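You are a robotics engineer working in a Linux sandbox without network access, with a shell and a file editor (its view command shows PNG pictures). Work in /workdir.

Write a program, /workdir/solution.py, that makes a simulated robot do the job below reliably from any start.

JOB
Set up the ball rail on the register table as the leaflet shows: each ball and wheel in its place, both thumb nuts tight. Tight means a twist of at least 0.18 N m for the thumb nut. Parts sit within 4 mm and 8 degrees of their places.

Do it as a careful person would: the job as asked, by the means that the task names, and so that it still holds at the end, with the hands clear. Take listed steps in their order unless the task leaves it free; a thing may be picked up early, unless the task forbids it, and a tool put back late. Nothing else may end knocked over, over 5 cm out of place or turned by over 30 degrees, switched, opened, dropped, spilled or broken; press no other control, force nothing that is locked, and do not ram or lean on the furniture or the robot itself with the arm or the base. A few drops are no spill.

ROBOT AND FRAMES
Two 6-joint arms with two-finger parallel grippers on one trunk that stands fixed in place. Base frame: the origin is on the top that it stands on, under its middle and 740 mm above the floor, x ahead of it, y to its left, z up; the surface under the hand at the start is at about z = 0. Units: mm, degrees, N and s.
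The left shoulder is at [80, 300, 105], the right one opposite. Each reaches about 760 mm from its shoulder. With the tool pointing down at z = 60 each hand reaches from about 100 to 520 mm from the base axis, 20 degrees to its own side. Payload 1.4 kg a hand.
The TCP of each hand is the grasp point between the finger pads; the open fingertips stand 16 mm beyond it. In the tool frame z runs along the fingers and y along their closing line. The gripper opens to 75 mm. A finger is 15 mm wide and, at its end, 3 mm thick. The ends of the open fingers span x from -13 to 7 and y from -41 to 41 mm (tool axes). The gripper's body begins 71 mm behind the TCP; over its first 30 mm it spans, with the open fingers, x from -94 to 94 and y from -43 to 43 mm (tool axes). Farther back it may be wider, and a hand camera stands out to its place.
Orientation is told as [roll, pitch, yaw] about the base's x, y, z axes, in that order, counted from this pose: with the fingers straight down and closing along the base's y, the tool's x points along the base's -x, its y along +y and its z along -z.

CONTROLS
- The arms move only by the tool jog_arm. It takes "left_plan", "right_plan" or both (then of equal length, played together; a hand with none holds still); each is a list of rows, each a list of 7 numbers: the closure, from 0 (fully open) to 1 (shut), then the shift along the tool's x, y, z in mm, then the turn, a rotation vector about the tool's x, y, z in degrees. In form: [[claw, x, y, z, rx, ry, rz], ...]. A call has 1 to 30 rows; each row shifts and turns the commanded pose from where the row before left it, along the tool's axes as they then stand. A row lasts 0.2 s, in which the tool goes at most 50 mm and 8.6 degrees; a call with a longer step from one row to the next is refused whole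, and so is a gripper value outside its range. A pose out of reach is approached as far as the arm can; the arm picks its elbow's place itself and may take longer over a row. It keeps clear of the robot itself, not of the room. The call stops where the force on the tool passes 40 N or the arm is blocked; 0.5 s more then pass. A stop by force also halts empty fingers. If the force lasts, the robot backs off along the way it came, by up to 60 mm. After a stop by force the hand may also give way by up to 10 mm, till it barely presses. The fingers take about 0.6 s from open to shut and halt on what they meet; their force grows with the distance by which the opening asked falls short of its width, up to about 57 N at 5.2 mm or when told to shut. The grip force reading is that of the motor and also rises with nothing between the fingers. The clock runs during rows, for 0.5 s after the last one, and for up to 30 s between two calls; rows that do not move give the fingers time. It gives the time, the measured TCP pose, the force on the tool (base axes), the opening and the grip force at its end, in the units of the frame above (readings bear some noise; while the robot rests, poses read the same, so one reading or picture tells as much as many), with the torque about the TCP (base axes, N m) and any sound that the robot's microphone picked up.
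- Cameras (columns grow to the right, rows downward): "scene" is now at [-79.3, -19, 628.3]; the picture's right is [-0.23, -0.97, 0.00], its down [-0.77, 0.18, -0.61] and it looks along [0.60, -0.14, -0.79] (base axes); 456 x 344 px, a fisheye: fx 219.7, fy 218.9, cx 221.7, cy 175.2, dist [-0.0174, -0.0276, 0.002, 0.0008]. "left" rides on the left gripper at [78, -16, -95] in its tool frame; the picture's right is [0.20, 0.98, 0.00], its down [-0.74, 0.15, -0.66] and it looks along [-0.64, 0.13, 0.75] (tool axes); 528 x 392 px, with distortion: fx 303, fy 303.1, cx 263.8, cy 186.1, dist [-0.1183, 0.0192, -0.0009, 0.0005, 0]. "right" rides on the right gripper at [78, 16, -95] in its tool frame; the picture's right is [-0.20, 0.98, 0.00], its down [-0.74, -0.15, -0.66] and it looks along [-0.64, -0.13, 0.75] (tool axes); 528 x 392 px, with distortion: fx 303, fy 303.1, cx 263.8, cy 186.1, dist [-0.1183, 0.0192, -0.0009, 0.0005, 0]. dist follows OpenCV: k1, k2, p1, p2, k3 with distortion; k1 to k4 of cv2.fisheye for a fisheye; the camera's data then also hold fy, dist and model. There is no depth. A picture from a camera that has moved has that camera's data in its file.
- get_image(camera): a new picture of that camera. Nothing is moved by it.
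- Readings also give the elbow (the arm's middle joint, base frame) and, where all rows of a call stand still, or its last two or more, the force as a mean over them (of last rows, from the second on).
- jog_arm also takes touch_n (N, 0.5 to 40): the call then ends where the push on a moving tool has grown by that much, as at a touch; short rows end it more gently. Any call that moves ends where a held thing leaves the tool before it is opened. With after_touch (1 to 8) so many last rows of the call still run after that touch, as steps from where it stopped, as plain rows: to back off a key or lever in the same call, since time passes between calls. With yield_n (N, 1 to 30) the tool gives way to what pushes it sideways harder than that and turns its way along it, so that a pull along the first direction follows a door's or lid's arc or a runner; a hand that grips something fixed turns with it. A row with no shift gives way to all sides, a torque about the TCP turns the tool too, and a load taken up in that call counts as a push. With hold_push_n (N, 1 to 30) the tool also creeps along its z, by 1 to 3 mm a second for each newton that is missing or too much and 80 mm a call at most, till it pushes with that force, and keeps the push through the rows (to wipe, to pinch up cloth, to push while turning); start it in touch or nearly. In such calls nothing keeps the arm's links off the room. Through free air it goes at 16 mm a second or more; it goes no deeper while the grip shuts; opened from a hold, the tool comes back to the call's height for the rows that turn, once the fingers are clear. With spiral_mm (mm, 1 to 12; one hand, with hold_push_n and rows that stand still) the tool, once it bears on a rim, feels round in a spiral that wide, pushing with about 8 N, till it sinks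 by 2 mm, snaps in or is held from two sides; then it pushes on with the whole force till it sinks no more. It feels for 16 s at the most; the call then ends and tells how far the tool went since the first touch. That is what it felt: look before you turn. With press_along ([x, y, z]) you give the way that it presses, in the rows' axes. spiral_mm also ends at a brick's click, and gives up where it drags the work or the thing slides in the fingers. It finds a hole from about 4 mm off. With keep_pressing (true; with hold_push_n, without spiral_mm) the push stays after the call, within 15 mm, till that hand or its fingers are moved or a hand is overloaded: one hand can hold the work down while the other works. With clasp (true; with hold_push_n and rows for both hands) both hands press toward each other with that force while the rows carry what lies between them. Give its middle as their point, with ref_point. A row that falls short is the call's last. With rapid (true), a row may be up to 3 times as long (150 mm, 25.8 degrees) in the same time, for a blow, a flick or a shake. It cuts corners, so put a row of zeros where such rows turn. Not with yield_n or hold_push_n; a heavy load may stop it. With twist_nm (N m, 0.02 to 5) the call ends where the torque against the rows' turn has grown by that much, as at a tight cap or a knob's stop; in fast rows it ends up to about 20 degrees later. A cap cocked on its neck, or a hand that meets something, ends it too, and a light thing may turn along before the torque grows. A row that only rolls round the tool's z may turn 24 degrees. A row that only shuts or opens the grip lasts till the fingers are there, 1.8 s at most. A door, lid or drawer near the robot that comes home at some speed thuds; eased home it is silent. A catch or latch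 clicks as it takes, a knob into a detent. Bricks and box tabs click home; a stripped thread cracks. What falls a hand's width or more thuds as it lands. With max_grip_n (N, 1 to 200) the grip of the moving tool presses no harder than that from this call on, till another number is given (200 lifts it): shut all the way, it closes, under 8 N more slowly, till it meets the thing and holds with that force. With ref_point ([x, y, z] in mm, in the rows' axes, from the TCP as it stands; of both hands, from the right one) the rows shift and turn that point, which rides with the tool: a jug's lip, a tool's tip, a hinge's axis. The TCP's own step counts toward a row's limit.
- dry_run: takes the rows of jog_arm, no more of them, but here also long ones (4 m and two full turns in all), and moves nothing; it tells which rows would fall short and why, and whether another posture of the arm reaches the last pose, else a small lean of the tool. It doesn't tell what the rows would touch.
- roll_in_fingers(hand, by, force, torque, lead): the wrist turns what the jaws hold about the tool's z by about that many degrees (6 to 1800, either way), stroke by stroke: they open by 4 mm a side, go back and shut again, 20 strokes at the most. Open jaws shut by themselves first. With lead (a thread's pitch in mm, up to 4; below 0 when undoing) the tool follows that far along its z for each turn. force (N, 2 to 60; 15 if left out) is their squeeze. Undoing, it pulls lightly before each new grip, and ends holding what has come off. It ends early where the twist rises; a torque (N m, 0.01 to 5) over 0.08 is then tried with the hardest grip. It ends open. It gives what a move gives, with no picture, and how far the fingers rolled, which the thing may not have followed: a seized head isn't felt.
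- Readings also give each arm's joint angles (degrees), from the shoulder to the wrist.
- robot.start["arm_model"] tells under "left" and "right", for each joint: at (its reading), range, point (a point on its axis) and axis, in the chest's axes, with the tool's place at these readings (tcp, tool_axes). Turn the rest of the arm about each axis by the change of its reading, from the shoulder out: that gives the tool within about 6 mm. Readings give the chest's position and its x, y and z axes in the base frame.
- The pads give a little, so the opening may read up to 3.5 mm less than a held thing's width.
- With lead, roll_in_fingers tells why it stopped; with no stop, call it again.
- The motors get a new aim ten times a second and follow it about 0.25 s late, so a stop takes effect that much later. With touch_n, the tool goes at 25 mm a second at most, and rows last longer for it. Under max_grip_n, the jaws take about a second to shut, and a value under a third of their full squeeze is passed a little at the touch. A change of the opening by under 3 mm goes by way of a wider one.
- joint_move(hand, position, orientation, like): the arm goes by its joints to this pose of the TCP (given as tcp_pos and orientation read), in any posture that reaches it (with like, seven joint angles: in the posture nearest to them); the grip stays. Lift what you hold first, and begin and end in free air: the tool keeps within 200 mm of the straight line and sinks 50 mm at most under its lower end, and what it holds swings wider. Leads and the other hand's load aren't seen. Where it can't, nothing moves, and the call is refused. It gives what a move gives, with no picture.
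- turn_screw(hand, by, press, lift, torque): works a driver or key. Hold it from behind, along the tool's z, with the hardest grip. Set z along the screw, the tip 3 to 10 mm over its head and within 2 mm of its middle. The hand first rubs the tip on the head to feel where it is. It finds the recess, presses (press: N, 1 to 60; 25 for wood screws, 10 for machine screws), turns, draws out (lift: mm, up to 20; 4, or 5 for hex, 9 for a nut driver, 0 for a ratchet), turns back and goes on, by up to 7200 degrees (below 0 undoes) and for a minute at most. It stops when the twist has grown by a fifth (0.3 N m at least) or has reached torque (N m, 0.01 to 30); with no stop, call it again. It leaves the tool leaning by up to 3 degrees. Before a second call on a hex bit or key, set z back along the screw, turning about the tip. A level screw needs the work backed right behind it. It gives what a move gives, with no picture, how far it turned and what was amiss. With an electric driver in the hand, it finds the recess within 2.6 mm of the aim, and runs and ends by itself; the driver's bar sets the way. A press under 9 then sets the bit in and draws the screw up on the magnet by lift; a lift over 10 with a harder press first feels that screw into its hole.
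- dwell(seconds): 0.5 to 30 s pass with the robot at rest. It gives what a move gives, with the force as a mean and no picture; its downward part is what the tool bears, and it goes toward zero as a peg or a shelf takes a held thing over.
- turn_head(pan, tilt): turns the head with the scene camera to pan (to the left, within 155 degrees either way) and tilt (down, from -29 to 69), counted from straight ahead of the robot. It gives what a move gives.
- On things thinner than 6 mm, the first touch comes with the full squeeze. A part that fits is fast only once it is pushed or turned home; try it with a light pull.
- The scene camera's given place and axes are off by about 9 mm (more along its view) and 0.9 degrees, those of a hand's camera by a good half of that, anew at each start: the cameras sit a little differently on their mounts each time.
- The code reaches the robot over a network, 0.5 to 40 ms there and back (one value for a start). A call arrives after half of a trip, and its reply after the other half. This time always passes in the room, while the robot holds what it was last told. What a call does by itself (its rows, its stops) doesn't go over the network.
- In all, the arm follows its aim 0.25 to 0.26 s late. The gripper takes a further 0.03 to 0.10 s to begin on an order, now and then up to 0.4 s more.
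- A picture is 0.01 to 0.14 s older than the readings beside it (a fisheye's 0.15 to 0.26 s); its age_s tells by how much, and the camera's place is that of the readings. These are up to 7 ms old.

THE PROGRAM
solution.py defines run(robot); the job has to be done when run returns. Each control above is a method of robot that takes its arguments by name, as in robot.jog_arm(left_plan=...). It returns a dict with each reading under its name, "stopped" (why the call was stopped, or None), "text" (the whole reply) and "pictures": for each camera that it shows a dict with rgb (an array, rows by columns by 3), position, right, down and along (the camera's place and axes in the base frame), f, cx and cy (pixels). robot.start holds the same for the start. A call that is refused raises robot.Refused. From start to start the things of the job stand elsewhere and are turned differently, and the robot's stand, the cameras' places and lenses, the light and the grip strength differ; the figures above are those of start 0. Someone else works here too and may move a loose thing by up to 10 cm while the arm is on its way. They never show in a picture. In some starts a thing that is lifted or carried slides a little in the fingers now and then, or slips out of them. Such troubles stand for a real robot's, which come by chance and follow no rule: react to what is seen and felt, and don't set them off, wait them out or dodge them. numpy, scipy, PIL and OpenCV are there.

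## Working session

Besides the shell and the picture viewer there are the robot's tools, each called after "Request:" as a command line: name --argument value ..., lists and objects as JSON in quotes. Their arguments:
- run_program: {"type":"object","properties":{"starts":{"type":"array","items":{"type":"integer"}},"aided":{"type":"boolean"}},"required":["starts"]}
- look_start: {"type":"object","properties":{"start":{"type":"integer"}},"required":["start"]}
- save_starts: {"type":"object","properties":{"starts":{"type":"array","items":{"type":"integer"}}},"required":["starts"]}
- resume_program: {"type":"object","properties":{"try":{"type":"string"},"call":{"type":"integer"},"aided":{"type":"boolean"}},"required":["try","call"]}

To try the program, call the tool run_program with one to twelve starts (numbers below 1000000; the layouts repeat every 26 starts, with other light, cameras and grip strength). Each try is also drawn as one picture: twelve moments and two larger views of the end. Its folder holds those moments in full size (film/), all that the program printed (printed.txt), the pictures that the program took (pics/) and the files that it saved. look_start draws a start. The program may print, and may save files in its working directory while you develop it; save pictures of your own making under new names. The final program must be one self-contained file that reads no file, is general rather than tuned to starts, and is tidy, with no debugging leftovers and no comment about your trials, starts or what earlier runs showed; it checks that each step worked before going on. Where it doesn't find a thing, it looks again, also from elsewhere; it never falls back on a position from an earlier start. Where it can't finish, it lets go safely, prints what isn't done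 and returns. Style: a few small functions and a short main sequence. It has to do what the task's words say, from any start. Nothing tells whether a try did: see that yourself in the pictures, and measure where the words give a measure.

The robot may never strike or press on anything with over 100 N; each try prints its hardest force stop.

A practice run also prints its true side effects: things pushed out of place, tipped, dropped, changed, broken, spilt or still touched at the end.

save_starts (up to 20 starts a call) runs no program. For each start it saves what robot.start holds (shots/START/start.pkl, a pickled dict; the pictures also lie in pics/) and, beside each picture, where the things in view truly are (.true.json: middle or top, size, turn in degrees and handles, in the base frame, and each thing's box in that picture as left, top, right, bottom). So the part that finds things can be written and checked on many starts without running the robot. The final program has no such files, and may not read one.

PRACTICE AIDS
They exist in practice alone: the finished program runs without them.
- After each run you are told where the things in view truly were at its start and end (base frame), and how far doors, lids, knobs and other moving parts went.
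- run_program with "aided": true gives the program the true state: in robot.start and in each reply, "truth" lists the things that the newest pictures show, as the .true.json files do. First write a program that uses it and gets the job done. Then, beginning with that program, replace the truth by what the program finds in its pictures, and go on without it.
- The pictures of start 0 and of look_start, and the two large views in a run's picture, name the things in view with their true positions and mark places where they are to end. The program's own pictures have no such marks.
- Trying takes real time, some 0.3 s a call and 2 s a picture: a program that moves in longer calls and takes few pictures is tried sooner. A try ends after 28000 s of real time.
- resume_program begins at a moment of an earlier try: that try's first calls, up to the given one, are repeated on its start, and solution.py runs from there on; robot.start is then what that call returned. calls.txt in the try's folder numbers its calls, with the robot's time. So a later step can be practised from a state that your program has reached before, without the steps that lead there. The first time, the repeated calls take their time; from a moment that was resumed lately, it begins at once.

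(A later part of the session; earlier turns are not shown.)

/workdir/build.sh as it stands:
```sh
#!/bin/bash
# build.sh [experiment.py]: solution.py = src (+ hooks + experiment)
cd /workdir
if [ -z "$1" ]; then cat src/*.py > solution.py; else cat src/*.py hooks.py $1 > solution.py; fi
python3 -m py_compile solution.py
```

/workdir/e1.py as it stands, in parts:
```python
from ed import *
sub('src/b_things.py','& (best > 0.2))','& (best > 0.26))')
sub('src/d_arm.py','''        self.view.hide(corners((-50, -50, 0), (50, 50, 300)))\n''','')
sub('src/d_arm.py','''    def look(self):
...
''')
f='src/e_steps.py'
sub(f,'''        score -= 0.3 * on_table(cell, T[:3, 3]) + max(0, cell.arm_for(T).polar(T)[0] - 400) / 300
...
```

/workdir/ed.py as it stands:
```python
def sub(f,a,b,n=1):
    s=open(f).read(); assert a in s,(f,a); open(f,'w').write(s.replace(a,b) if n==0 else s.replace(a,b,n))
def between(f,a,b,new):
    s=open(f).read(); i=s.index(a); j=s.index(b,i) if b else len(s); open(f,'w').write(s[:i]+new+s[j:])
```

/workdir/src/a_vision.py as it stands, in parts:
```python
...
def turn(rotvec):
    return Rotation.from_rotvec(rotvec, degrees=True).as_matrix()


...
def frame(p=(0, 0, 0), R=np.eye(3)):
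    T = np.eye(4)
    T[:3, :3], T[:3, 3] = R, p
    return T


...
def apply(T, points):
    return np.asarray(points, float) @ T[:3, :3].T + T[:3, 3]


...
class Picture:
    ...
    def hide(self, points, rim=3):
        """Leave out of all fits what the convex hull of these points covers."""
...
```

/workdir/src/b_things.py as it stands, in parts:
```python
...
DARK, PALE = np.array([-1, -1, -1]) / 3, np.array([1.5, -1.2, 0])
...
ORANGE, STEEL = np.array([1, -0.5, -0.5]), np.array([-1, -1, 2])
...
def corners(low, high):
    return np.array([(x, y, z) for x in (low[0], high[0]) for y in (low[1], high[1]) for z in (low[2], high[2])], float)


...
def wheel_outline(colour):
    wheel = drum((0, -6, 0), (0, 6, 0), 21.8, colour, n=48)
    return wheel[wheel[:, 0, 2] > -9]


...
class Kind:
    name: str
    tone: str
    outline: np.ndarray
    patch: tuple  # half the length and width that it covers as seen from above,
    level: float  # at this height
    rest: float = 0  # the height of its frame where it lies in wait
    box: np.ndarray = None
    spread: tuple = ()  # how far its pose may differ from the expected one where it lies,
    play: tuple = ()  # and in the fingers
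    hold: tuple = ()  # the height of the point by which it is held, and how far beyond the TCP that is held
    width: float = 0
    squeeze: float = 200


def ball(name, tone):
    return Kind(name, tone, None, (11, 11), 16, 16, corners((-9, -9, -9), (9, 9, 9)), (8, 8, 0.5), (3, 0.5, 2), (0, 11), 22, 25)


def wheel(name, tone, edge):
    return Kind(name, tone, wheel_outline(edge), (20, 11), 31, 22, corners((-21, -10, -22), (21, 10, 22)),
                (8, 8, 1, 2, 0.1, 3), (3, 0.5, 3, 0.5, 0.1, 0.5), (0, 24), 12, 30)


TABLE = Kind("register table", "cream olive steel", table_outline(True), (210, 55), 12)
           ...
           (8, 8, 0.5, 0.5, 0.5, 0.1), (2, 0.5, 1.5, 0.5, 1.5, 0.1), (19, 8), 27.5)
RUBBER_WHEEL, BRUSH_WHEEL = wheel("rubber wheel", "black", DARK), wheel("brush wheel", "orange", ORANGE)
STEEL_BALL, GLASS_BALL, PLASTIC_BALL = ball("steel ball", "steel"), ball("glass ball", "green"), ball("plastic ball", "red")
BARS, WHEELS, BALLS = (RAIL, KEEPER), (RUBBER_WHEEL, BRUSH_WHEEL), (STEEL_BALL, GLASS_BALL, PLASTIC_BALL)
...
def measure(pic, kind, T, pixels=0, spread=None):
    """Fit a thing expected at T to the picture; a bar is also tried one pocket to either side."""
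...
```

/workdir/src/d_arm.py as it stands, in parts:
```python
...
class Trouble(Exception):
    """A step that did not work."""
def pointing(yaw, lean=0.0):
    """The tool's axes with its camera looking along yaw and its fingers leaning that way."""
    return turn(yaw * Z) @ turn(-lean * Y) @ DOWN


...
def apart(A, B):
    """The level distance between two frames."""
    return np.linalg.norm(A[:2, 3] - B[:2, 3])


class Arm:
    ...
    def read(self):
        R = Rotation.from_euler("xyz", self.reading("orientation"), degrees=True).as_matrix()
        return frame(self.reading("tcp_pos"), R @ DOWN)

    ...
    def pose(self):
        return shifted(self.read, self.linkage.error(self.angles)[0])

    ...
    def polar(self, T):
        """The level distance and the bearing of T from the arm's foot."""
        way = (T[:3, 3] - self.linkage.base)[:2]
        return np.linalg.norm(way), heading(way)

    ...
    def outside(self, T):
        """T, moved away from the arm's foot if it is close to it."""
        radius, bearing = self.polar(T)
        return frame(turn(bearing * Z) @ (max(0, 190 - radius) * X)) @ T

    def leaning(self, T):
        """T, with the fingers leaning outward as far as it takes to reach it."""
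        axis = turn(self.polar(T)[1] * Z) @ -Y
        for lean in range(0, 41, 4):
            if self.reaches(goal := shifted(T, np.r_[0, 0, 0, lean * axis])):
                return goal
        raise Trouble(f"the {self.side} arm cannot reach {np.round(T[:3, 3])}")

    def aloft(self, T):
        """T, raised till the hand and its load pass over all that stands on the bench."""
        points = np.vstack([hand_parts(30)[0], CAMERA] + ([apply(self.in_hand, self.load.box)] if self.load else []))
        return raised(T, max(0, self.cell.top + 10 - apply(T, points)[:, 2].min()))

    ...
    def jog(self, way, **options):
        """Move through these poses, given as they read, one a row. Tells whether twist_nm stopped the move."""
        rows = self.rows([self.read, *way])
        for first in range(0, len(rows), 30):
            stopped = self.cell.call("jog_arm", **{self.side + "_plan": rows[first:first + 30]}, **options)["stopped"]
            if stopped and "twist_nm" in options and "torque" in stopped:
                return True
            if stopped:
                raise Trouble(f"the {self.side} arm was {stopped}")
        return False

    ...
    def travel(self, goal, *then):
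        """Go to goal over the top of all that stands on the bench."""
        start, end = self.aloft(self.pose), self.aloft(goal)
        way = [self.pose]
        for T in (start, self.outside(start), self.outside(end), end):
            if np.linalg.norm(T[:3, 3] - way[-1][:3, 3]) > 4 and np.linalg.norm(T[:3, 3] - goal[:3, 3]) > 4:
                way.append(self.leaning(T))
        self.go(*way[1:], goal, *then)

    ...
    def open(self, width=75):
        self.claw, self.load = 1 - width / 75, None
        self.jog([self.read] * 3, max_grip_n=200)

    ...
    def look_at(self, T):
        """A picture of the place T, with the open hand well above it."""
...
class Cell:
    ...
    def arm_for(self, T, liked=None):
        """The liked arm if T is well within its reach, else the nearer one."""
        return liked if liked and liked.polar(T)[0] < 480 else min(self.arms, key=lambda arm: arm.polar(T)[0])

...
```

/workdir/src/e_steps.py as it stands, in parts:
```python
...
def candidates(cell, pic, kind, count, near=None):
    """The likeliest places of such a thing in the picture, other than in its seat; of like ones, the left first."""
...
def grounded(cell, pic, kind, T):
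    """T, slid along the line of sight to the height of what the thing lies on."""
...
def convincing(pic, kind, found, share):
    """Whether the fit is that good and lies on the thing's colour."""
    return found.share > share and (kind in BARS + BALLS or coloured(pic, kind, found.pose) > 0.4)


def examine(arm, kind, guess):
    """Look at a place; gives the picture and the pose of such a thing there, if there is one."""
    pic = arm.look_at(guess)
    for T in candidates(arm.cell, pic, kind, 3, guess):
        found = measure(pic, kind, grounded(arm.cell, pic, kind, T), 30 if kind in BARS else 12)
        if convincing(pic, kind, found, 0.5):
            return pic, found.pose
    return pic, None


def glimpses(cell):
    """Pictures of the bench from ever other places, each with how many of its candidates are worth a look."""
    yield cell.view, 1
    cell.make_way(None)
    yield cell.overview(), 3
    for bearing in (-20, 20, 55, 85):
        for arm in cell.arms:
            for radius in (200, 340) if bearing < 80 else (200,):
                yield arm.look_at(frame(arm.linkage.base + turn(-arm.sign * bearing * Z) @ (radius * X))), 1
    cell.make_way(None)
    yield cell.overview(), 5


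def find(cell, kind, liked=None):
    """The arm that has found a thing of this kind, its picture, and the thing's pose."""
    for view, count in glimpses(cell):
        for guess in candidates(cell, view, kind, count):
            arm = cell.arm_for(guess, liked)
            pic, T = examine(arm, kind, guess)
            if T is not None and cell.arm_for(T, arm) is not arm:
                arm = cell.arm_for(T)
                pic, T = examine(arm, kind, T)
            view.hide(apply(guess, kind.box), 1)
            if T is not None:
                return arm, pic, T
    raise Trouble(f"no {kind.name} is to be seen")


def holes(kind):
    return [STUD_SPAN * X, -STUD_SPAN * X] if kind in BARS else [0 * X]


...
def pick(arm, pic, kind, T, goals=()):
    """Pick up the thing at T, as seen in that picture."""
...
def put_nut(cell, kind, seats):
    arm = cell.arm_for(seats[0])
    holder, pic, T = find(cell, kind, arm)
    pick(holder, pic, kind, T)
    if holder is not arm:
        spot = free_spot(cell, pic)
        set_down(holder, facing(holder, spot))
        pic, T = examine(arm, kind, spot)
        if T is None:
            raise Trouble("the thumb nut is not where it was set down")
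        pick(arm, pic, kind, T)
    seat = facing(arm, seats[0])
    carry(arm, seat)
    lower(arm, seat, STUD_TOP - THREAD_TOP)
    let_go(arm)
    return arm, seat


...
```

View /workdir/v/a.png

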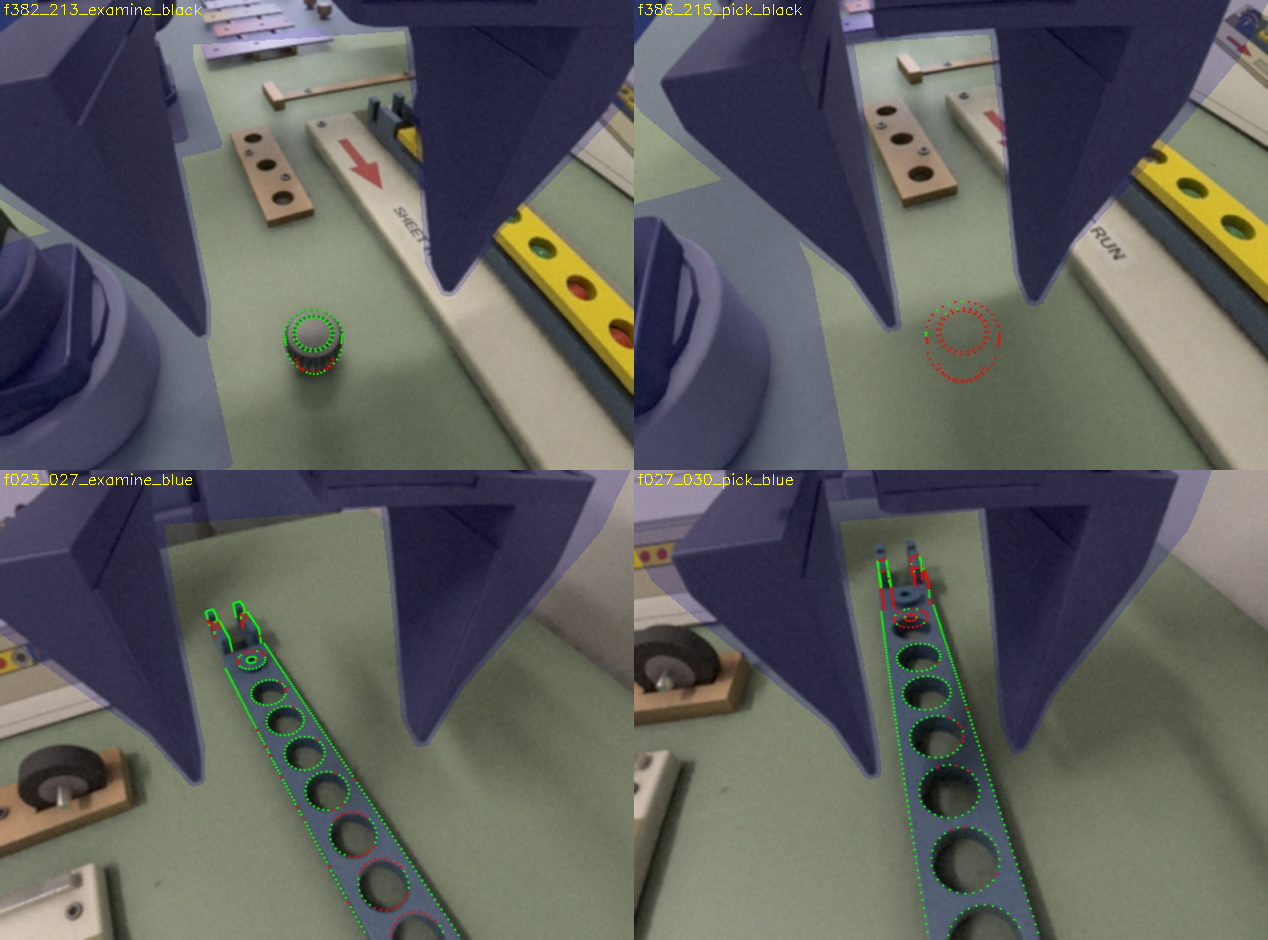

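```bash
cd /workdir && python3 - <<'E'
exec(open('ed.py').read())
# thresholds per kind
sub('src/b_things.py','''    squeeze: float = 200


def ball(name, tone):
    return Kind(name, tone, None, (11, 11), 16, 16, corners((-9, -9, -9), (9, 9, 9)), (8, 8, 0.5), (3, 0.5, 2), (0, 11), 22, 25)


def wheel(name, tone, edge):
    return Kind(name, tone, wheel_outline(edge), (20, 11), 31, 22, corners((-21, -10, -22), (21, 10, 22)),
                (8, 8, 1, 2, 0.1, 3), (3, 0.5, 3, 0.5, 0.1, 0.5), (0, 24), 12, 30)
''','''    squeeze: float = 200
    sure: float = 0.5  # the share of a fit above which nothing else is taken for it


def ball(name, tone, sure):
    return Kind(name, tone, None, (11, 11), 16, 16, corners((-9, -9, -9), (9, 9, 9)), (8, 8, 0.5), (3, 0.5, 2), (0, 11), 22, 25, sure)


def wheel(name, tone, edge, sure):
    return Kind(name, tone, wheel_outline(edge), (20, 11), 31, 22, corners((-21, -10, -22), (21, 10, 22)),
                (8, 8, 1, 2, 0.1, 3), (3, 0.5, 3, 0.5, 0.1, 0.5), (0, 24), 12, 30, sure)
''')
sub('src/b_things.py','''wheel("rubber wheel", "black", DARK), wheel("brush wheel", "orange", ORANGE)''','''wheel("rubber wheel", "black", DARK, 0.6), wheel("brush wheel", "orange", ORANGE, 0.45)''')
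sub('src/b_things.py','''STEEL_BALL, GLASS_BALL, PLASTIC_BALL = ball("steel ball", "steel"), ball("glass ball", "green"), ball("plastic ball", "red")''',
'''STEEL_BALL, GLASS_BALL = ball("steel ball", "steel", 0.52), ball("glass ball", "green", 0.7)
PLASTIC_BALL = ball("plastic ball", "red", 0.69)''')
between('src/e_steps.py','def examine','def glimpses','''def examine(arm, kind, guess):
    """Look at a place; gives the picture and the pose of such a thing in it, if there is one."""
    pic = arm.look_at(guess)
    for T in candidates(arm.cell, pic, kind, 3, guess):
        found = measure(pic, kind, grounded(arm.cell, pic, kind, T), 30 if kind in BARS else 12)
        if convincing(pic, kind, found, kind.sure):
            return pic, found.pose
    return pic, None


def track(cell, kind, guess, liked):
    """Follow a guess till such a thing shows right before a hand: that arm, its picture and the thing's pose."""
    for _ in range(3):
        arm = cell.arm_for(guess, liked)
        pic, T = examine(arm, kind, guess)
        if T is None:
            break
        if apart(T, guess) < 45 and cell.arm_for(T, arm) is arm:
            return arm, pic, T
        guess = T
    return None


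''')
between('src/e_steps.py','def find(cell','def holes','''def find(cell, kind, liked=None):
    """The arm that has found a thing of this kind, its picture, and the thing's pose."""
    for view, count in glimpses(cell):
        for guess in candidates(cell, view, kind, count):
            found = track(cell, kind, guess, liked)
            view.hide(apply(guess, kind.box), 1)
            if found:
                return found
    raise Trouble(f"no {kind.name} is to be seen")


''')
sub('src/e_steps.py','''        pic, T = examine(arm, kind, spot)
        if T is None:
            raise Trouble("the thumb nut is not where it was set down")
        pick(arm, pic, kind, T)
''','''        found = track(cell, kind, spot, arm)
        if not found or found[0] is not arm:
            raise Trouble("the thumb nut is not where it was set down")
        pick(arm, found[1], kind, found[2])
''')
sub('src/d_arm.py','''            if stopped:
                raise Trouble(f"the {self.side} arm was {stopped}")
''','''            if stopped and not self.load and "left the tool" in stopped:
                break
            if stopped:
                raise Trouble(f"the {self.side} arm was {stopped}")
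''')
sub('src/d_arm.py','''    def leaning(self, T):''','''    def round_foot(self, start, end):
        """The way from start to end that keeps away from the arm's foot."""
        start, end = self.outside(start), self.outside(end)
        if min(self.polar(frame(p))[0] for p in np.linspace(start[:3, 3], end[:3, 3], 9)) > 150:
            return [start, end]
        bearing, roll = np.mean([(self.polar(T)[1], self.roll(T)) for T in (start, end)], 0)
        return [start, self.aloft(frame(self.linkage.base + turn(bearing * Z) @ (220, 0, 100), pointing(bearing + roll))), end]

    def leaning(self, T):''')
sub('src/d_arm.py','for T in (start, self.outside(start), self.outside(end), end):','for T in (start, *self.round_foot(start, end), end):')
E
cat x5.py; ./build.sh x5.py
```

```text
STEPS[:] = [s for s in STEPS if s[1] is not tighten_nut]
```

Request:
run_program --starts '[26,27,28,29,30,31,32,33,34,35,36,38]'

```text
start 26: the program ran to its end; ended at 874 s after 608 calls; force stops 0; side effects: none; picture: runs/029_start26/film.png
truly, at the start (base frame, mm): ball rail middle [288.0, -379.0, 13.0], turned 4.0 degrees; keeper bar middle [285.0, 240.0, 15.0], turned 0.0 degrees; rubber wheel middle [353.0, -241.0, 22.0], turned -90.0 degrees; brush wheel middle [353.0, -161.0, 22.0], turned -90.0 degrees; thumb nut middle [349.0, 155.0, 13.0], turned -157.0 degrees; thumb nut middle [358.0, 62.0, 13.0], turned 164.0 degrees; orange ink can middle [595.0, 285.0, 46.0], turned -80.0 degrees; colour strip middle [220.0, 375.0, 14.0], turned 0.0 degrees; post nut middle [345.0, 485.0, 12.0], turned -180.0 degrees; green ink can middle [585.0, 420.0, 46.0], turned -87.0 degrees; leaflet middle [515.0, -30.0, 133.0], turned -96.0 degrees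; colour strip middle [220.0, 525.0, 14.0], turned 0.0 degrees; front cover middle [220.0, 600.0, 14.0], turned 0.0 degrees
truly, at the end (base frame, mm): ball rail middle [255.0, -40.0, 28.0], turned 90.0 degrees; keeper bar middle [255.0, -40.0, 35.0], turned -90.0 degrees; rubber wheel middle [255.0, 124.0, 34.0], turned -90.0 degrees; brush wheel middle [255.0, -205.0, 34.0], turned -90.0 degrees; thumb nut middle [255.0, 75.0, 57.0], turned 121.0 degrees; thumb nut middle [255.0, -155.0, 57.0], turned 133.0 degrees; colour strip middle [220.0, 375.0, 14.0], turned 0.0 degrees; colour strip middle [220.0, 450.0, 14.0], turned 0.0 degrees; colour strip middle [220.0, 525.0, 14.0], turned 0.0 degrees; green ink can middle [585.0, 420.0, 46.0], turned -87.0 degrees; orange ink can middle [595.0, 285.0, 46.0], turned -80.0 degrees; leaflet middle [515.0, -30.0, 133.0], turned -96.0 degrees
[49] Trouble: the ball rail is not in its place
[136] Trouble: no ball rail is to be seen
[224] Trouble: no ball rail is to be seen
[536] Trouble: the right hand does not get to [279. 124.  69.]
[608] The ball rail is set up.

start 27: the program ran to its end; ended at 489 s after 386 calls; force stops 0; side effects: none; picture: runs/029_start27/film.png
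truly, at the start (base frame, mm): ball rail middle [312.0, -358.0, 13.0], turned 1.0 degrees; keeper bar middle [265.0, 291.0, 3.0], turned 8.0 degrees; steel ball middle [147.0, -186.0, 16.0], turned -90.0 degrees; steel ball middle [147.0, 125.0, 16.0], turned -90.0 degrees; glass ball middle [147.0, 167.0, 16.0], turned -90.0 degrees; glass ball middle [147.0, -270.0, 16.0], turned -90.0 degrees; plastic ball middle [147.0, -144.0, 16.0], turned -90.0 degrees; plastic ball middle [147.0, 83.0, 16.0], turned -90.0 degrees; plastic ball middle [147.0, -228.0, 16.0], turned -90.0 degrees; rubber wheel middle [353.0, -241.0, 22.0], turned -90.0 degrees; brush wheel middle [353.0, -161.0, 22.0], turned -90.0 degrees; thumb nut middle [364.0, 140.0, 13.0], turned 162.0 degrees; thumb nut middle [361.0, 78.0, 13.0], turned -171.0 degrees; orange ink can middle [595.0, 285.0, 46.0], turned -80.0 degrees; colour strip middle [220.0, 375.0, 14.0], turned 0.0 degrees; post nut middle [345.0, 485.0, 12.0], turned -180.0 degrees
truly, at the end (base frame, mm): ball rail middle [255.0, -40.0, 28.0], turned 90.0 degrees; keeper bar middle [255.0, -39.0, 35.0], turned -90.0 degrees; rubber wheel middle [254.0, 126.0, 34.0], turned -90.0 degrees; brush wheel middle [254.0, -205.0, 34.0], turned -90.0 degrees; thumb nut middle [255.0, 75.0, 57.0], turned 171.0 degrees; thumb nut middle [255.0, -155.0, 57.0], turned 99.0 degrees; colour strip middle [220.0, 375.0, 14.0], turned 0.0 degrees; colour strip middle [220.0, 450.0, 14.0], turned 0.0 degrees; post nut middle [345.0, 485.0, 12.0], turned -180.0 degrees; colour strip middle [220.0, 525.0, 14.0], turned 0.0 degrees; post nut middle [345.0, 550.0, 12.0], turned -180.0 degrees; front cover middle [220.0, 600.0, 14.0], turned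 0.0 degrees; green ink can middle [585.0, 420.0, 46.0], turned -87.0 degrees; orange ink can middle [595.0, 285.0, 46.0], turned -80.0 degrees; leaflet middle [521.0, -22.0, 133.0], turned -97.0 degrees; leaflet middle [554.0, 750.0, 133.0], turned -90.0 degrees
[386] The ball rail is set up.

start 28: the program ran to its end; ended at 485 s after 393 calls; force stops 0; side effects: none; picture: runs/029_start28/film.png
truly, at the start (base frame, mm): ball rail middle [363.0, -411.0, 13.0], turned 0.0 degrees; keeper bar middle [275.0, 240.0, 3.0], turned 14.0 degrees; rubber wheel middle [403.0, -291.0, 22.0], turned -90.0 degrees; brush wheel middle [403.0, -211.0, 22.0], turned -90.0 degrees; thumb nut middle [416.0, 131.0, 13.0], turned -169.0 degrees; thumb nut middle [440.0, -27.0, 13.0], turned -164.0 degrees; colour strip middle [270.0, 325.0, 14.0], turned 0.0 degrees; post nut middle [395.0, 435.0, 12.0], turned -180.0 degrees; colour strip middle [270.0, 400.0, 14.0], turned 0.0 degrees; post nut middle [395.0, 500.0, 12.0], turned -180.0 degrees; colour strip middle [270.0, 475.0, 14.0], turned 0.0 degrees; green ink can middle [635.0, 370.0, 46.0], turned -87.0 degrees; leaflet middle [599.0, -123.0, 133.0], turned -93.0 degrees; orange ink can middle [645.0, 235.0, 46.0], turned -80.0 degrees; front cover middle [270.0, 550.0, 14.0], turned 0.0 degrees; back cover middle [380.0, 700.0, 31.0], turned -90.0 degrees
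truly, at the end (base frame, mm): ball rail middle [305.0, -90.0, 28.0], turned 90.0 degrees; keeper bar middle [304.0, -90.0, 35.0], turned -90.0 degrees; steel ball middle [305.0, -6.0, 23.0], turned -120.0 degrees; rubber wheel middle [304.0, 75.0, 34.0], turned -90.0 degrees; brush wheel middle [305.0, -256.0, 34.0], turned -90.0 degrees; thumb nut middle [305.0, 25.0, 57.0], turned 167.0 degrees; thumb nut middle [305.0, -205.0, 57.0], turned 94.0 degrees; colour strip middle [270.0, 325.0, 14.0], turned 0.0 degrees; colour strip middle [270.0, 400.0, 14.0], turned 0.0 degrees; post nut middle [395.0, 435.0, 12.0], turned -180.0 degrees; colour strip middle [270.0, 475.0, 14.0], turned 0.0 degrees; green ink can middle [635.0, 370.0, 46.0], turned -87.0 degrees; orange ink can middle [645.0, 235.0, 46.0], turned -80.0 degrees; leaflet middle [599.0, -123.0, 133.0], turned -93.0 degrees; leaflet middle [604.0, 700.0, 133.0], turned -90.0 degrees
[393] The ball rail is set up.

start 29: the program ran to its end; ended at 188 s after 158 calls; force stops 9, the hardest at 51 N; side effects: rail cage is still touched; picture: runs/029_start29/film.png
truly, at the start (base frame, mm): ball rail middle [233.0, -379.0, 13.0], turned 0.0 degrees; keeper bar middle [263.0, 287.0, 3.0], turned 6.0 degrees; rubber wheel middle [353.0, -241.0, 22.0], turned -90.0 degrees; brush wheel middle [353.0, -161.0, 22.0], turned -90.0 degrees; thumb nut middle [351.0, 176.0, 13.0], turned 178.0 degrees; thumb nut middle [358.0, 119.0, 13.0], turned -148.0 degrees; orange ink can middle [595.0, 285.0, 46.0], turned -80.0 degrees; colour strip middle [220.0, 375.0, 14.0], turned 0.0 degrees; post nut middle [345.0, 485.0, 12.0], turned -180.0 degrees; green ink can middle [585.0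, 420.0, 46.0], turned -87.0 degrees; colour strip middle [220.0, 450.0, 14.0], turned 0.0 degrees; leaflet middle [520.0, -62.0, 133.0], turned -84.0 degrees; colour strip middle [220.0, 525.0, 14.0], turned 0.0 degrees; front cover middle [220.0, 600.0, 14.0], turned 0.0 degrees
truly, at the end (base frame, mm): ball rail middle [242.0, -413.0, 17.0], turned 9.0 degrees; keeper bar middle [263.0, 287.0, 3.0], turned 6.0 degrees; steel ball middle [147.0, 125.0, 16.0], turned -90.0 degrees; glass ball middle [147.0, 167.0, 16.0], turned -90.0 degrees; plastic ball middle [147.0, 83.0, 16.0], turned -90.0 degrees; rubber wheel middle [353.0, -241.0, 22.0], turned -90.0 degrees; brush wheel middle [353.0, -161.0, 22.0], turned -90.0 degrees; thumb nut middle [351.0, 176.0, 13.0], turned 178.0 degrees; thumb nut middle [358.0, 119.0, 13.0], turned -148.0 degrees; colour strip middle [220.0, 375.0, 14.0], turned 0.0 degrees; colour strip middle [220.0, 450.0, 14.0], turned 0.0 degrees; post nut middle [345.0, 485.0, 12.0], turned -180.0 degrees; front cover middle [220.0, 600.0, 14.0], turned 0.0 degrees; green ink can middle [585.0, 420.0, 46.0], turned -87.0 degrees; orange ink can middle [595.0, 285.0, 46.0], turned -80.0 degrees; leaflet middle [520.0, -62.0, 133.0], turned -84.0 degrees
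[38] Trouble: the right arm was stopped in row 4 (right hand): the force on the tool passed its limit at 51 N (the readings are from after the stop); the commanded pose is now the measured one
[75] Trouble: the right hand does not get to [245. -34.  77.]
[88] Trouble: the right arm was stopped in row 2 (right hand): the force on the tool passed its limit at 43 N (the readings are from after the stop); the commanded pose is now the measured one
[96] Trouble: the right arm was stopped in row 2 (right hand): the force on the tool passed its limit at 46 N (the readings are from after the stop); the commanded pose is now the measured one
[103] Trouble: the right arm was stopped in row 2 (right hand): the force on the tool passed its limit at 45 N (the readings are from after the stop); the commanded pose is now the measured one
[110] Trouble: the right arm was stopped in row 1 (right hand): the force on the tool passed its limit at 43 N (the readings are from after the stop); the commanded pose is now the measured one
[116] Trouble: the right arm was stopped in row 8 (right hand): the force on the tool passed its limit at 42 N (the readings are from after the stop); the commanded pose is now the measured one
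[129] Trouble: the right arm was stopped in row 6 (right hand): the force on the tool passed its limit at 42 N (the readings are from after the stop); the commanded pose is now the measured one
[135] Trouble: the right arm was stopped in row 6 (right hand): the force on the tool passed its limit at 42 N (the readings are from after the stop); the commanded pose is now the measured one
[141] Trouble: the right arm was stopped in row 5 (right hand): the force on the tool passed its limit at 45 N (the readings are from after the stop); the commanded pose is now the measured one
[158] Not done: ball rail on the studs; steel balls in pockets 1 and 2; glass balls in pockets 3 and 4; plastic balls in pockets 5 to 7; keeper bar on the studs; left thumb nut on its stud; right thumb nut on its stud; rubber wheel in the left fork; brush wheel in the right fork

start 30: the program ran to its end; ended at 469 s after 380 calls; force stops 0; side effects: none; picture: runs/029_start30/film.png
truly, at the start (base frame, mm): ball rail middle [296.0, -365.0, 13.0], turned 9.0 degrees; keeper bar middle [285.0, 240.0, 15.0], turned 0.0 degrees; steel ball middle [147.0, -186.0, 16.0], turned -90.0 degrees; steel ball middle [147.0, 125.0, 16.0], turned -90.0 degrees; glass ball middle [147.0, 167.0, 16.0], turned -90.0 degrees; plastic ball middle [147.0, 83.0, 16.0], turned -90.0 degrees; rubber wheel middle [353.0, -241.0, 22.0], turned -90.0 degrees; brush wheel middle [353.0, -161.0, 22.0], turned -90.0 degrees; thumb nut middle [331.0, 188.0, 13.0], turned -170.0 degrees; thumb nut middle [378.0, 40.0, 13.0], turned -154.0 degrees; orange ink can middle [595.0, 285.0, 46.0], turned -80.0 degrees; colour strip middle [220.0, 375.0, 14.0], turned 0.0 degrees; post nut middle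 [345.0, 485.0, 12.0], turned -180.0 degrees; green ink can middle [585.0, 420.0, 46.0], turned -87.0 degrees; leaflet middle [523.0, -80.0, 133.0], turned -91.0 degrees; colour strip middle [220.0, 450.0, 14.0], turned 0.0 degrees
truly, at the end (base frame, mm): ball rail middle [254.0, -40.0, 28.0], turned 90.0 degrees; keeper bar middle [255.0, -39.0, 35.0], turned -90.0 degrees; rubber wheel middle [254.0, 124.0, 34.0], turned -90.0 degrees; brush wheel middle [256.0, -206.0, 34.0], turned -90.0 degrees; thumb nut middle [255.0, 75.0, 57.0], turned 164.0 degrees; thumb nut middle [255.0, -155.0, 57.0], turned 167.0 degrees; colour strip middle [220.0, 375.0, 14.0], turned 0.0 degrees; colour strip middle [220.0, 450.0, 14.0], turned 0.0 degrees; post nut middle [345.0, 485.0, 12.0], turned -180.0 degrees; colour strip middle [220.0, 525.0, 14.0], turned 0.0 degrees; post nut middle [345.0, 550.0, 12.0], turned -180.0 degrees; front cover middle [220.0, 600.0, 14.0], turned 0.0 degrees; green ink can middle [585.0, 420.0, 46.0], turned -87.0 degrees; orange ink can middle [595.0, 285.0, 46.0], turned -80.0 degrees; leaflet middle [523.0, -80.0, 133.0], turned -91.0 degrees
[380] The ball rail is set up.

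start 31: the program ran to its end; ended at 418 s after 330 calls; force stops 0; side effects: none; picture: runs/029_start31/film.png
truly, at the start (base frame, mm): ball rail middle [307.0, -414.0, 13.0], turned 16.0 degrees; keeper bar middle [278.0, 234.0, 3.0], turned 4.0 degrees; steel ball middle [197.0, 75.0, 16.0], turned -90.0 degrees; glass ball middle [197.0, 117.0, 16.0], turned -90.0 degrees; plastic ball middle [197.0, 33.0, 16.0], turned -90.0 degrees; rubber wheel middle [403.0, -291.0, 22.0], turned -90.0 degrees; brush wheel middle [403.0, -211.0, 22.0], turned -90.0 degrees; thumb nut middle [393.0, 124.0, 13.0], turned 170.0 degrees; thumb nut middle [401.0, 24.0, 13.0], turned 163.0 degrees; colour strip middle [270.0, 325.0, 14.0], turned 0.0 degrees; post nut middle [395.0, 435.0, 12.0], turned -180.0 degrees; colour strip middle [270.0, 400.0, 14.0], turned 0.0 degrees; post nut middle [395.0, 500.0, 12.0], turned -180.0 degrees; colour strip middle [270.0, 475.0, 14.0], turned 0.0 degrees; green ink can middle [635.0, 370.0, 46.0], turned -87.0 degrees; orange ink can middle [645.0, 235.0, 46.0], turned -80.0 degrees
truly, at the end (base frame, mm): ball rail middle [305.0, -90.0, 28.0], turned 90.0 degrees; keeper bar middle [305.0, -89.0, 35.0], turned -90.0 degrees; steel ball middle [305.0, -33.0, 23.0], turned -10.0 degrees; steel ball middle [304.0, -5.0, 23.0], turned -117.0 degrees; rubber wheel middle [305.0, 76.0, 34.0], turned -90.0 degrees; brush wheel middle [306.0, -255.0, 34.0], turned -90.0 degrees; thumb nut middle [305.0, 25.0, 57.0], turned -167.0 degrees; thumb nut middle [305.0, -205.0, 57.0], turned 67.0 degrees; colour strip middle [270.0, 325.0, 14.0], turned 0.0 degrees; colour strip middle [270.0, 400.0, 14.0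], turned 0.0 degrees; post nut middle [395.0, 435.0, 12.0], turned -180.0 degrees; colour strip middle [270.0, 475.0, 14.0], turned 0.0 degrees; green ink can middle [635.0, 370.0, 46.0], turned -87.0 degrees; orange ink can middle [645.0, 235.0, 46.0], turned -80.0 degrees; leaflet middle [573.0, -85.0, 133.0], turned -83.0 degrees; leaflet middle [604.0, 700.0, 133.0], turned -90.0 degrees
[330] The ball rail is set up.

start 32: the program ran to its end; ended at 421 s after 327 calls; force stops 0; side effects: none; picture: runs/029_start32/film.png
truly, at the start (base frame, mm): ball rail middle [306.0, -357.0, 13.0], turned -12.0 degrees; keeper bar middle [268.0, 237.0, 15.0], turned 2.0 degrees; steel ball middle [147.0, 125.0, 16.0], turned -90.0 degrees; glass ball middle [147.0, 167.0, 16.0], turned -90.0 degrees; rubber wheel middle [353.0, -241.0, 22.0], turned -90.0 degrees; brush wheel middle [353.0, -161.0, 22.0], turned -90.0 degrees; thumb nut middle [357.0, 186.0, 13.0], turned 173.0 degrees; thumb nut middle [343.0, 58.0, 13.0], turned 160.0 degrees; orange ink can middle [595.0, 285.0, 46.0], turned -80.0 degrees; colour strip middle [220.0, 375.0, 14.0], turned 0.0 degrees; post nut middle [345.0, 485.0, 12.0], turned -180.0 degrees; green ink can middle [585.0, 420.0, 46.0], turned -87.0 degrees; colour strip middle [220.0, 450.0, 14.0], turned 0.0 degrees; leaflet middle [548.0, -67.0, 133.0], turned -86.0 degrees; colour strip middle [220.0, 525.0, 14.0], turned 0.0 degrees; front cover middle [220.0, 600.0, 14.0], turned 0.0 degrees
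truly, at the end (base frame, mm): ball rail middle [255.0, -41.0, 28.0], turned 90.0 degrees; keeper bar middle [255.0, -40.0, 35.0], turned -90.0 degrees; rubber wheel middle [254.0, 123.0, 34.0], turned -90.0 degrees; brush wheel middle [255.0, -207.0, 34.0], turned -90.0 degrees; thumb nut middle [255.0, 75.0, 57.0], turned 144.0 degrees; thumb nut middle [255.0, -155.0, 57.0], turned -155.0 degrees; colour strip middle [220.0, 375.0, 14.0], turned 0.0 degrees; colour strip middle [220.0, 450.0, 14.0], turned 0.0 degrees; post nut middle [345.0, 485.0, 12.0], turned -180.0 degrees; colour strip middle [220.0, 525.0, 14.0], turned 0.0 degrees; post nut middle [345.0, 550.0, 12.0], turned -180.0 degrees; front cover middle [220.0, 600.0, 14.0], turned 0.0 degrees; green ink can middle [585.0, 420.0, 46.0], turned -87.0 degrees; orange ink can middle [595.0, 285.0, 46.0], turned -80.0 degrees; leaflet middle [548.0, -67.0, 133.0], turned -86.0 degrees; back cover middle [330.0, 750.0, 31.0], turned -90.0 degrees
[327] The ball rail is set up.

start 33: the program ran to its end; ended at 446 s after 355 calls; force stops 0; side effects: none; picture: runs/029_start33/film.png
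truly, at the start (base frame, mm): ball rail middle [417.0, -328.0, 13.0], turned -9.0 degrees; keeper bar middle [285.0, 240.0, 15.0], turned 0.0 degrees; steel ball middle [147.0, 125.0, 16.0], turned -90.0 degrees; glass ball middle [147.0, 167.0, 16.0], turned -90.0 degrees; plastic ball middle [147.0, -144.0, 16.0], turned -90.0 degrees; plastic ball middle [147.0, 83.0, 16.0], turned -90.0 degrees; rubber wheel middle [353.0, -241.0, 22.0], turned -90.0 degrees; brush wheel middle [353.0, -161.0, 22.0], turned -90.0 degrees; thumb nut middle [345.0, 166.0, 13.0], turned 155.0 degrees; thumb nut middle [368.0, 69.0, 13.0], turned -161.0 degrees; orange ink can middle [595.0, 285.0, 46.0], turned -80.0 degrees; colour strip middle [220.0, 375.0, 14.0], turned 0.0 degrees; post nut middle [345.0, 485.0, 12.0], turned -180.0 degrees; green ink can middle [585.0, 420.0, 46.0], turned -87.0 degrees; leaflet middle [529.0, -22.0, 133.0], turned -89.0 degrees; colour strip middle [220.0, 525.0, 14.0], turned 0.0 degrees
truly, at the end (base frame, mm): ball rail middle [255.0, -40.0, 28.0], turned 90.0 degrees; keeper bar middle [255.0, -39.0, 35.0], turned -90.0 degrees; steel ball middle [256.0, 16.0, 23.0], turned -32.0 degrees; steel ball middle [255.0, 45.0, 23.0], turned -120.0 degrees; glass ball middle [255.0, -12.0, 23.0], turned -139.0 degrees; glass ball middle [256.0, -39.0, 23.0], turned -4.0 degrees; plastic ball middle [255.0, -96.0, 23.0], turned -76.0 degrees; plastic ball middle [255.0, -67.0, 23.0], turned -115.0 degrees; rubber wheel middle [255.0, 126.0, 34.0], turned -90.0 degrees; brush wheel middle [254.0, -205.0, 34.0], turned -90.0 degrees; thumb nut middle [255.0, 75.0, 57.0], turned 147.0 degrees; thumb nut middle [255.0, -155.0, 57.0], turned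 148.0 degrees; colour strip middle [220.0, 375.0, 14.0], turned 0.0 degrees; colour strip middle [220.0, 450.0, 14.0], turned 0.0 degrees; green ink can middle [585.0, 420.0, 46.0], turned -87.0 degrees; orange ink can middle [595.0, 285.0, 46.0], turned -80.0 degrees
[355] The ball rail is set up.

start 34: the program ran to its end; ended at 443 s after 356 calls; force stops 0; side effects: none; picture: runs/029_start34/film.png
truly, at the start (base frame, mm): ball rail middle [280.0, -374.0, 13.0], turned 4.0 degrees; keeper bar middle [285.0, 240.0, 15.0], turned 0.0 degrees; rubber wheel middle [353.0, -241.0, 22.0], turned -90.0 degrees; brush wheel middle [353.0, -161.0, 22.0], turned -90.0 degrees; thumb nut middle [355.0, 155.0, 13.0], turned 176.0 degrees; thumb nut middle [364.0, 84.0, 13.0], turned -166.0 degrees; orange ink can middle [595.0, 285.0, 46.0], turned -80.0 degrees; colour strip middle [220.0, 375.0, 14.0], turned 0.0 degrees; post nut middle [345.0, 485.0, 12.0], turned -180.0 degrees; green ink can middle [585.0, 420.0, 46.0], turned -87.0 degrees; colour strip middle [220.0, 450.0, 14.0], turned 0.0 degrees; leaflet middle [505.0, -56.0, 133.0], turned -88.0 degrees; post nut middle [345.0, 550.0, 12.0], turned -180.0 degrees; colour strip middle [220.0, 525.0, 14.0], turned 0.0 degrees; front cover middle [220.0, 600.0, 14.0], turned 0.0 degrees
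truly, at the end (base frame, mm): ball rail middle [255.0, -40.0, 28.0], turned 90.0 degrees; keeper bar middle [255.0, -41.0, 35.0], turned -90.0 degrees; steel ball middle [256.0, 15.0, 23.0], turned -42.0 degrees; steel ball middle [255.0, 44.0, 23.0], turned -117.0 degrees; glass ball middle [255.0, -13.0, 23.0], turned -141.0 degrees; glass ball middle [255.0, -40.0, 23.0], turned 6.0 degrees; plastic ball middle [255.0, -97.0, 23.0], turned -81.0 degrees; plastic ball middle [255.0, -69.0, 23.0], turned -112.0 degrees; rubber wheel middle [254.0, 126.0, 34.0], turned -90.0 degrees; brush wheel middle [255.0, -206.0, 34.0], turned -90.0 degrees; thumb nut middle [255.0, 75.0, 57.0], turned -149.0 degrees; thumb nut middle [255.0, -155.0, 57.0], turned -160.0 degrees; colour strip middle [220.0, 375.0, 14.0], turned 0.0 degrees; colour strip middle [220.0, 450.0, 14.0], turned 0.0 degrees; post nut middle [345.0, 485.0, 12.0], turned -180.0 degrees; green ink can middle [585.0, 420.0, 46.0], turned -87.0 degrees
[356] The ball rail is set up.

start 35: the program ran to its end; ended at 442 s after 337 calls; force stops 0; side effects: none; picture: runs/029_start35/film.png
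truly, at the start (base frame, mm): ball rail middle [354.0, -374.0, 13.0], turned -10.0 degrees; keeper bar middle [285.0, 240.0, 15.0], turned 0.0 degrees; steel ball middle [147.0, 125.0, 16.0], turned -90.0 degrees; glass ball middle [147.0, 167.0, 16.0], turned -90.0 degrees; rubber wheel middle [353.0, -241.0, 22.0], turned -90.0 degrees; brush wheel middle [353.0, -161.0, 22.0], turned -90.0 degrees; thumb nut middle [384.0, 180.0, 13.0], turned -144.0 degrees; thumb nut middle [352.0, 98.0, 13.0], turned -160.0 degrees; orange ink can middle [595.0, 285.0, 46.0], turned -80.0 degrees; colour strip middle [220.0, 375.0, 14.0], turned 0.0 degrees; post nut middle [345.0, 485.0, 12.0], turned -180.0 degrees; green ink can middle [585.0, 420.0, 46.0], turned -87.0 degrees; leaflet middle [515.0, -75.0, 133.0], turned -91.0 degrees; colour strip middle [220.0, 450.0, 14.0], turned 0.0 degrees; post nut middle [345.0, 550.0, 12.0], turned -180.0 degrees; colour strip middle [220.0, 525.0, 14.0], turned 0.0 degrees
truly, at the end (base frame, mm): ball rail middle [255.0, -40.0, 28.0], turned 90.0 degrees; keeper bar middle [254.0, -39.0, 35.0], turned -90.0 degrees; steel ball middle [255.0, 16.0, 23.0], turned -23.0 degrees; steel ball middle [254.0, 44.0, 23.0], turned -122.0 degrees; glass ball middle [254.0, -11.0, 23.0], turned -130.0 degrees; glass ball middle [255.0, -40.0, 23.0], turned 1.0 degrees; plastic ball middle [255.0, -96.0, 23.0], turned -81.0 degrees; plastic ball middle [255.0, -68.0, 23.0], turned -116.0 degrees; rubber wheel middle [254.0, 124.0, 34.0], turned -90.0 degrees; brush wheel middle [255.0, -206.0, 34.0], turned -90.0 degrees; thumb nut middle [255.0, 75.0, 57.0], turned 142.0 degrees; thumb nut middle [255.0, -155.0, 57.0], turned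 163.0 degrees; colour strip middle [220.0, 375.0, 14.0], turned 0.0 degrees; colour strip middle [220.0, 450.0, 14.0], turned 0.0 degrees; green ink can middle [585.0, 420.0, 46.0], turned -87.0 degrees; orange ink can middle [595.0, 285.0, 46.0], turned -80.0 degrees
[337] The ball rail is set up.

start 36: the program ran to its end; ended at 757 s after 602 calls; force stops 1, the hardest at 43 N; side effects: none; picture: runs/029_start36/film.png
truly, at the start (base frame, mm): ball rail middle [387.0, -353.0, 13.0], turned 6.0 degrees; keeper bar middle [285.0, 240.0, 15.0], turned 0.0 degrees; steel ball middle [147.0, -186.0, 16.0], turned -90.0 degrees; steel ball middle [147.0, 125.0, 16.0], turned -90.0 degrees; glass ball middle [147.0, 167.0, 16.0], turned -90.0 degrees; plastic ball middle [147.0, -144.0, 16.0], turned -90.0 degrees; plastic ball middle [147.0, 83.0, 16.0], turned -90.0 degrees; rubber wheel middle [353.0, -241.0, 22.0], turned -90.0 degrees; brush wheel middle [353.0, -161.0, 22.0], turned -90.0 degrees; thumb nut middle [373.0, 173.0, 13.0], turned -144.0 degrees; thumb nut middle [353.0, 60.0, 13.0], turned -176.0 degrees; orange ink can middle [595.0, 285.0, 46.0], turned -80.0 degrees; colour strip middle [220.0, 375.0, 14.0], turned 0.0 degrees; post nut middle [345.0, 485.0, 12.0], turned -180.0 degrees; green ink can middle [585.0, 420.0, 46.0], turned -87.0 degrees; leaflet middle [514.0, -87.0, 133.0], turned -88.0 degrees
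truly, at the end (base frame, mm): ball rail middle [255.0, -39.0, 28.0], turned 90.0 degrees; keeper bar middle [254.0, -40.0, 35.0], turned -90.0 degrees; rubber wheel middle [255.0, 126.0, 34.0], turned -90.0 degrees; brush wheel middle [256.0, -205.0, 34.0], turned -90.0 degrees; thumb nut middle [255.0, 75.0, 57.0], turned 118.0 degrees; thumb nut middle [255.0, -155.0, 57.0], turned 136.0 degrees; colour strip middle [220.0, 375.0, 14.0], turned 0.0 degrees; colour strip middle [220.0, 450.0, 14.0], turned 0.0 degrees; post nut middle [345.0, 485.0, 12.0], turned -180.0 degrees; post nut middle [345.0, 550.0, 12.0], turned -180.0 degrees; front cover middle [220.0, 600.0, 14.0], turned 0.0 degrees; green ink can middle [585.0, 420.0, 46.0], turned -87.0 degrees; orange ink can middle [595.0, 285.0, 46.0], turned -80.0 degrees; leaflet middle [521.0, -85.0, 133.0], turned -86.0 degrees
[387] Trouble: the thumb nut does not go into its place
[441] Trouble: the thumb nut does not go into its place
[464] Trouble: the fingers missed the thumb nut
[531] Trouble: the right hand does not get to [243. 121.  69.]
[532] Trouble: the right arm was stopped in row 12 (right hand): the force on the tool passed its limit at 43 N (the readings are from after the stop); the commanded pose is now the measured one
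[602] The ball rail is set up.

start 38: the program ran to its end; ended at 449 s after 356 calls; force stops 0; side effects: none; picture: runs/029_start38/film.png
truly, at the start (base frame, mm): ball rail middle [387.0, -348.0, 13.0], turned 5.0 degrees; keeper bar middle [285.0, 240.0, 15.0], turned 0.0 degrees; steel ball middle [147.0, -186.0, 16.0], turned -90.0 degrees; glass ball middle [147.0, -270.0, 16.0], turned -90.0 degrees; plastic ball middle [147.0, -144.0, 16.0], turned -90.0 degrees; plastic ball middle [147.0, -228.0, 16.0], turned -90.0 degrees; rubber wheel middle [353.0, -241.0, 22.0], turned -90.0 degrees; brush wheel middle [353.0, -161.0, 22.0], turned -90.0 degrees; thumb nut middle [364.0, 143.0, 13.0], turned -172.0 degrees; thumb nut middle [375.0, 12.0, 13.0], turned 173.0 degrees; orange ink can middle [595.0, 285.0, 46.0], turned -80.0 degrees; colour strip middle [220.0, 375.0, 14.0], turned 0.0 degrees; post nut middle [345.0, 485.0, 12.0], turned -180.0 degrees; green ink can middle [585.0, 420.0, 46.0], turned -87.0 degrees; colour strip middle [220.0, 450.0, 14.0], turned 0.0 degrees; leaflet middle [515.0, -56.0, 133.0], turned -87.0 degrees
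truly, at the end (base frame, mm): ball rail middle [255.0, -40.0, 28.0], turned 90.0 degrees; keeper bar middle [255.0, -40.0, 35.0], turned -90.0 degrees; steel ball middle [254.0, 16.0, 23.0], turned -29.0 degrees; steel ball middle [255.0, 43.0, 23.0], turned -118.0 degrees; glass ball middle [255.0, -13.0, 23.0], turned -140.0 degrees; glass ball middle [255.0, -40.0, 23.0], turned 6.0 degrees; plastic ball middle [255.0, -97.0, 23.0], turned -86.0 degrees; plastic ball middle [254.0, -68.0, 23.0], turned -110.0 degrees; rubber wheel middle [253.0, 125.0, 34.0], turned -90.0 degrees; brush wheel middle [255.0, -206.0, 34.0], turned -90.0 degrees; thumb nut middle [255.0, 75.0, 57.0], turned -132.0 degrees; thumb nut middle [255.0, -155.0, 57.0], turned 73.0 degrees; colour strip middle [220.0, 375.0, 14.0], turned 0.0 degrees; colour strip middle [220.0, 450.0, 14.0], turned 0.0 degrees; green ink can middle [585.0, 420.0, 46.0], turned -87.0 degrees; orange ink can middle [595.0, 285.0, 46.0], turned -80.0 degrees
[356] The ball rail is set up.
```

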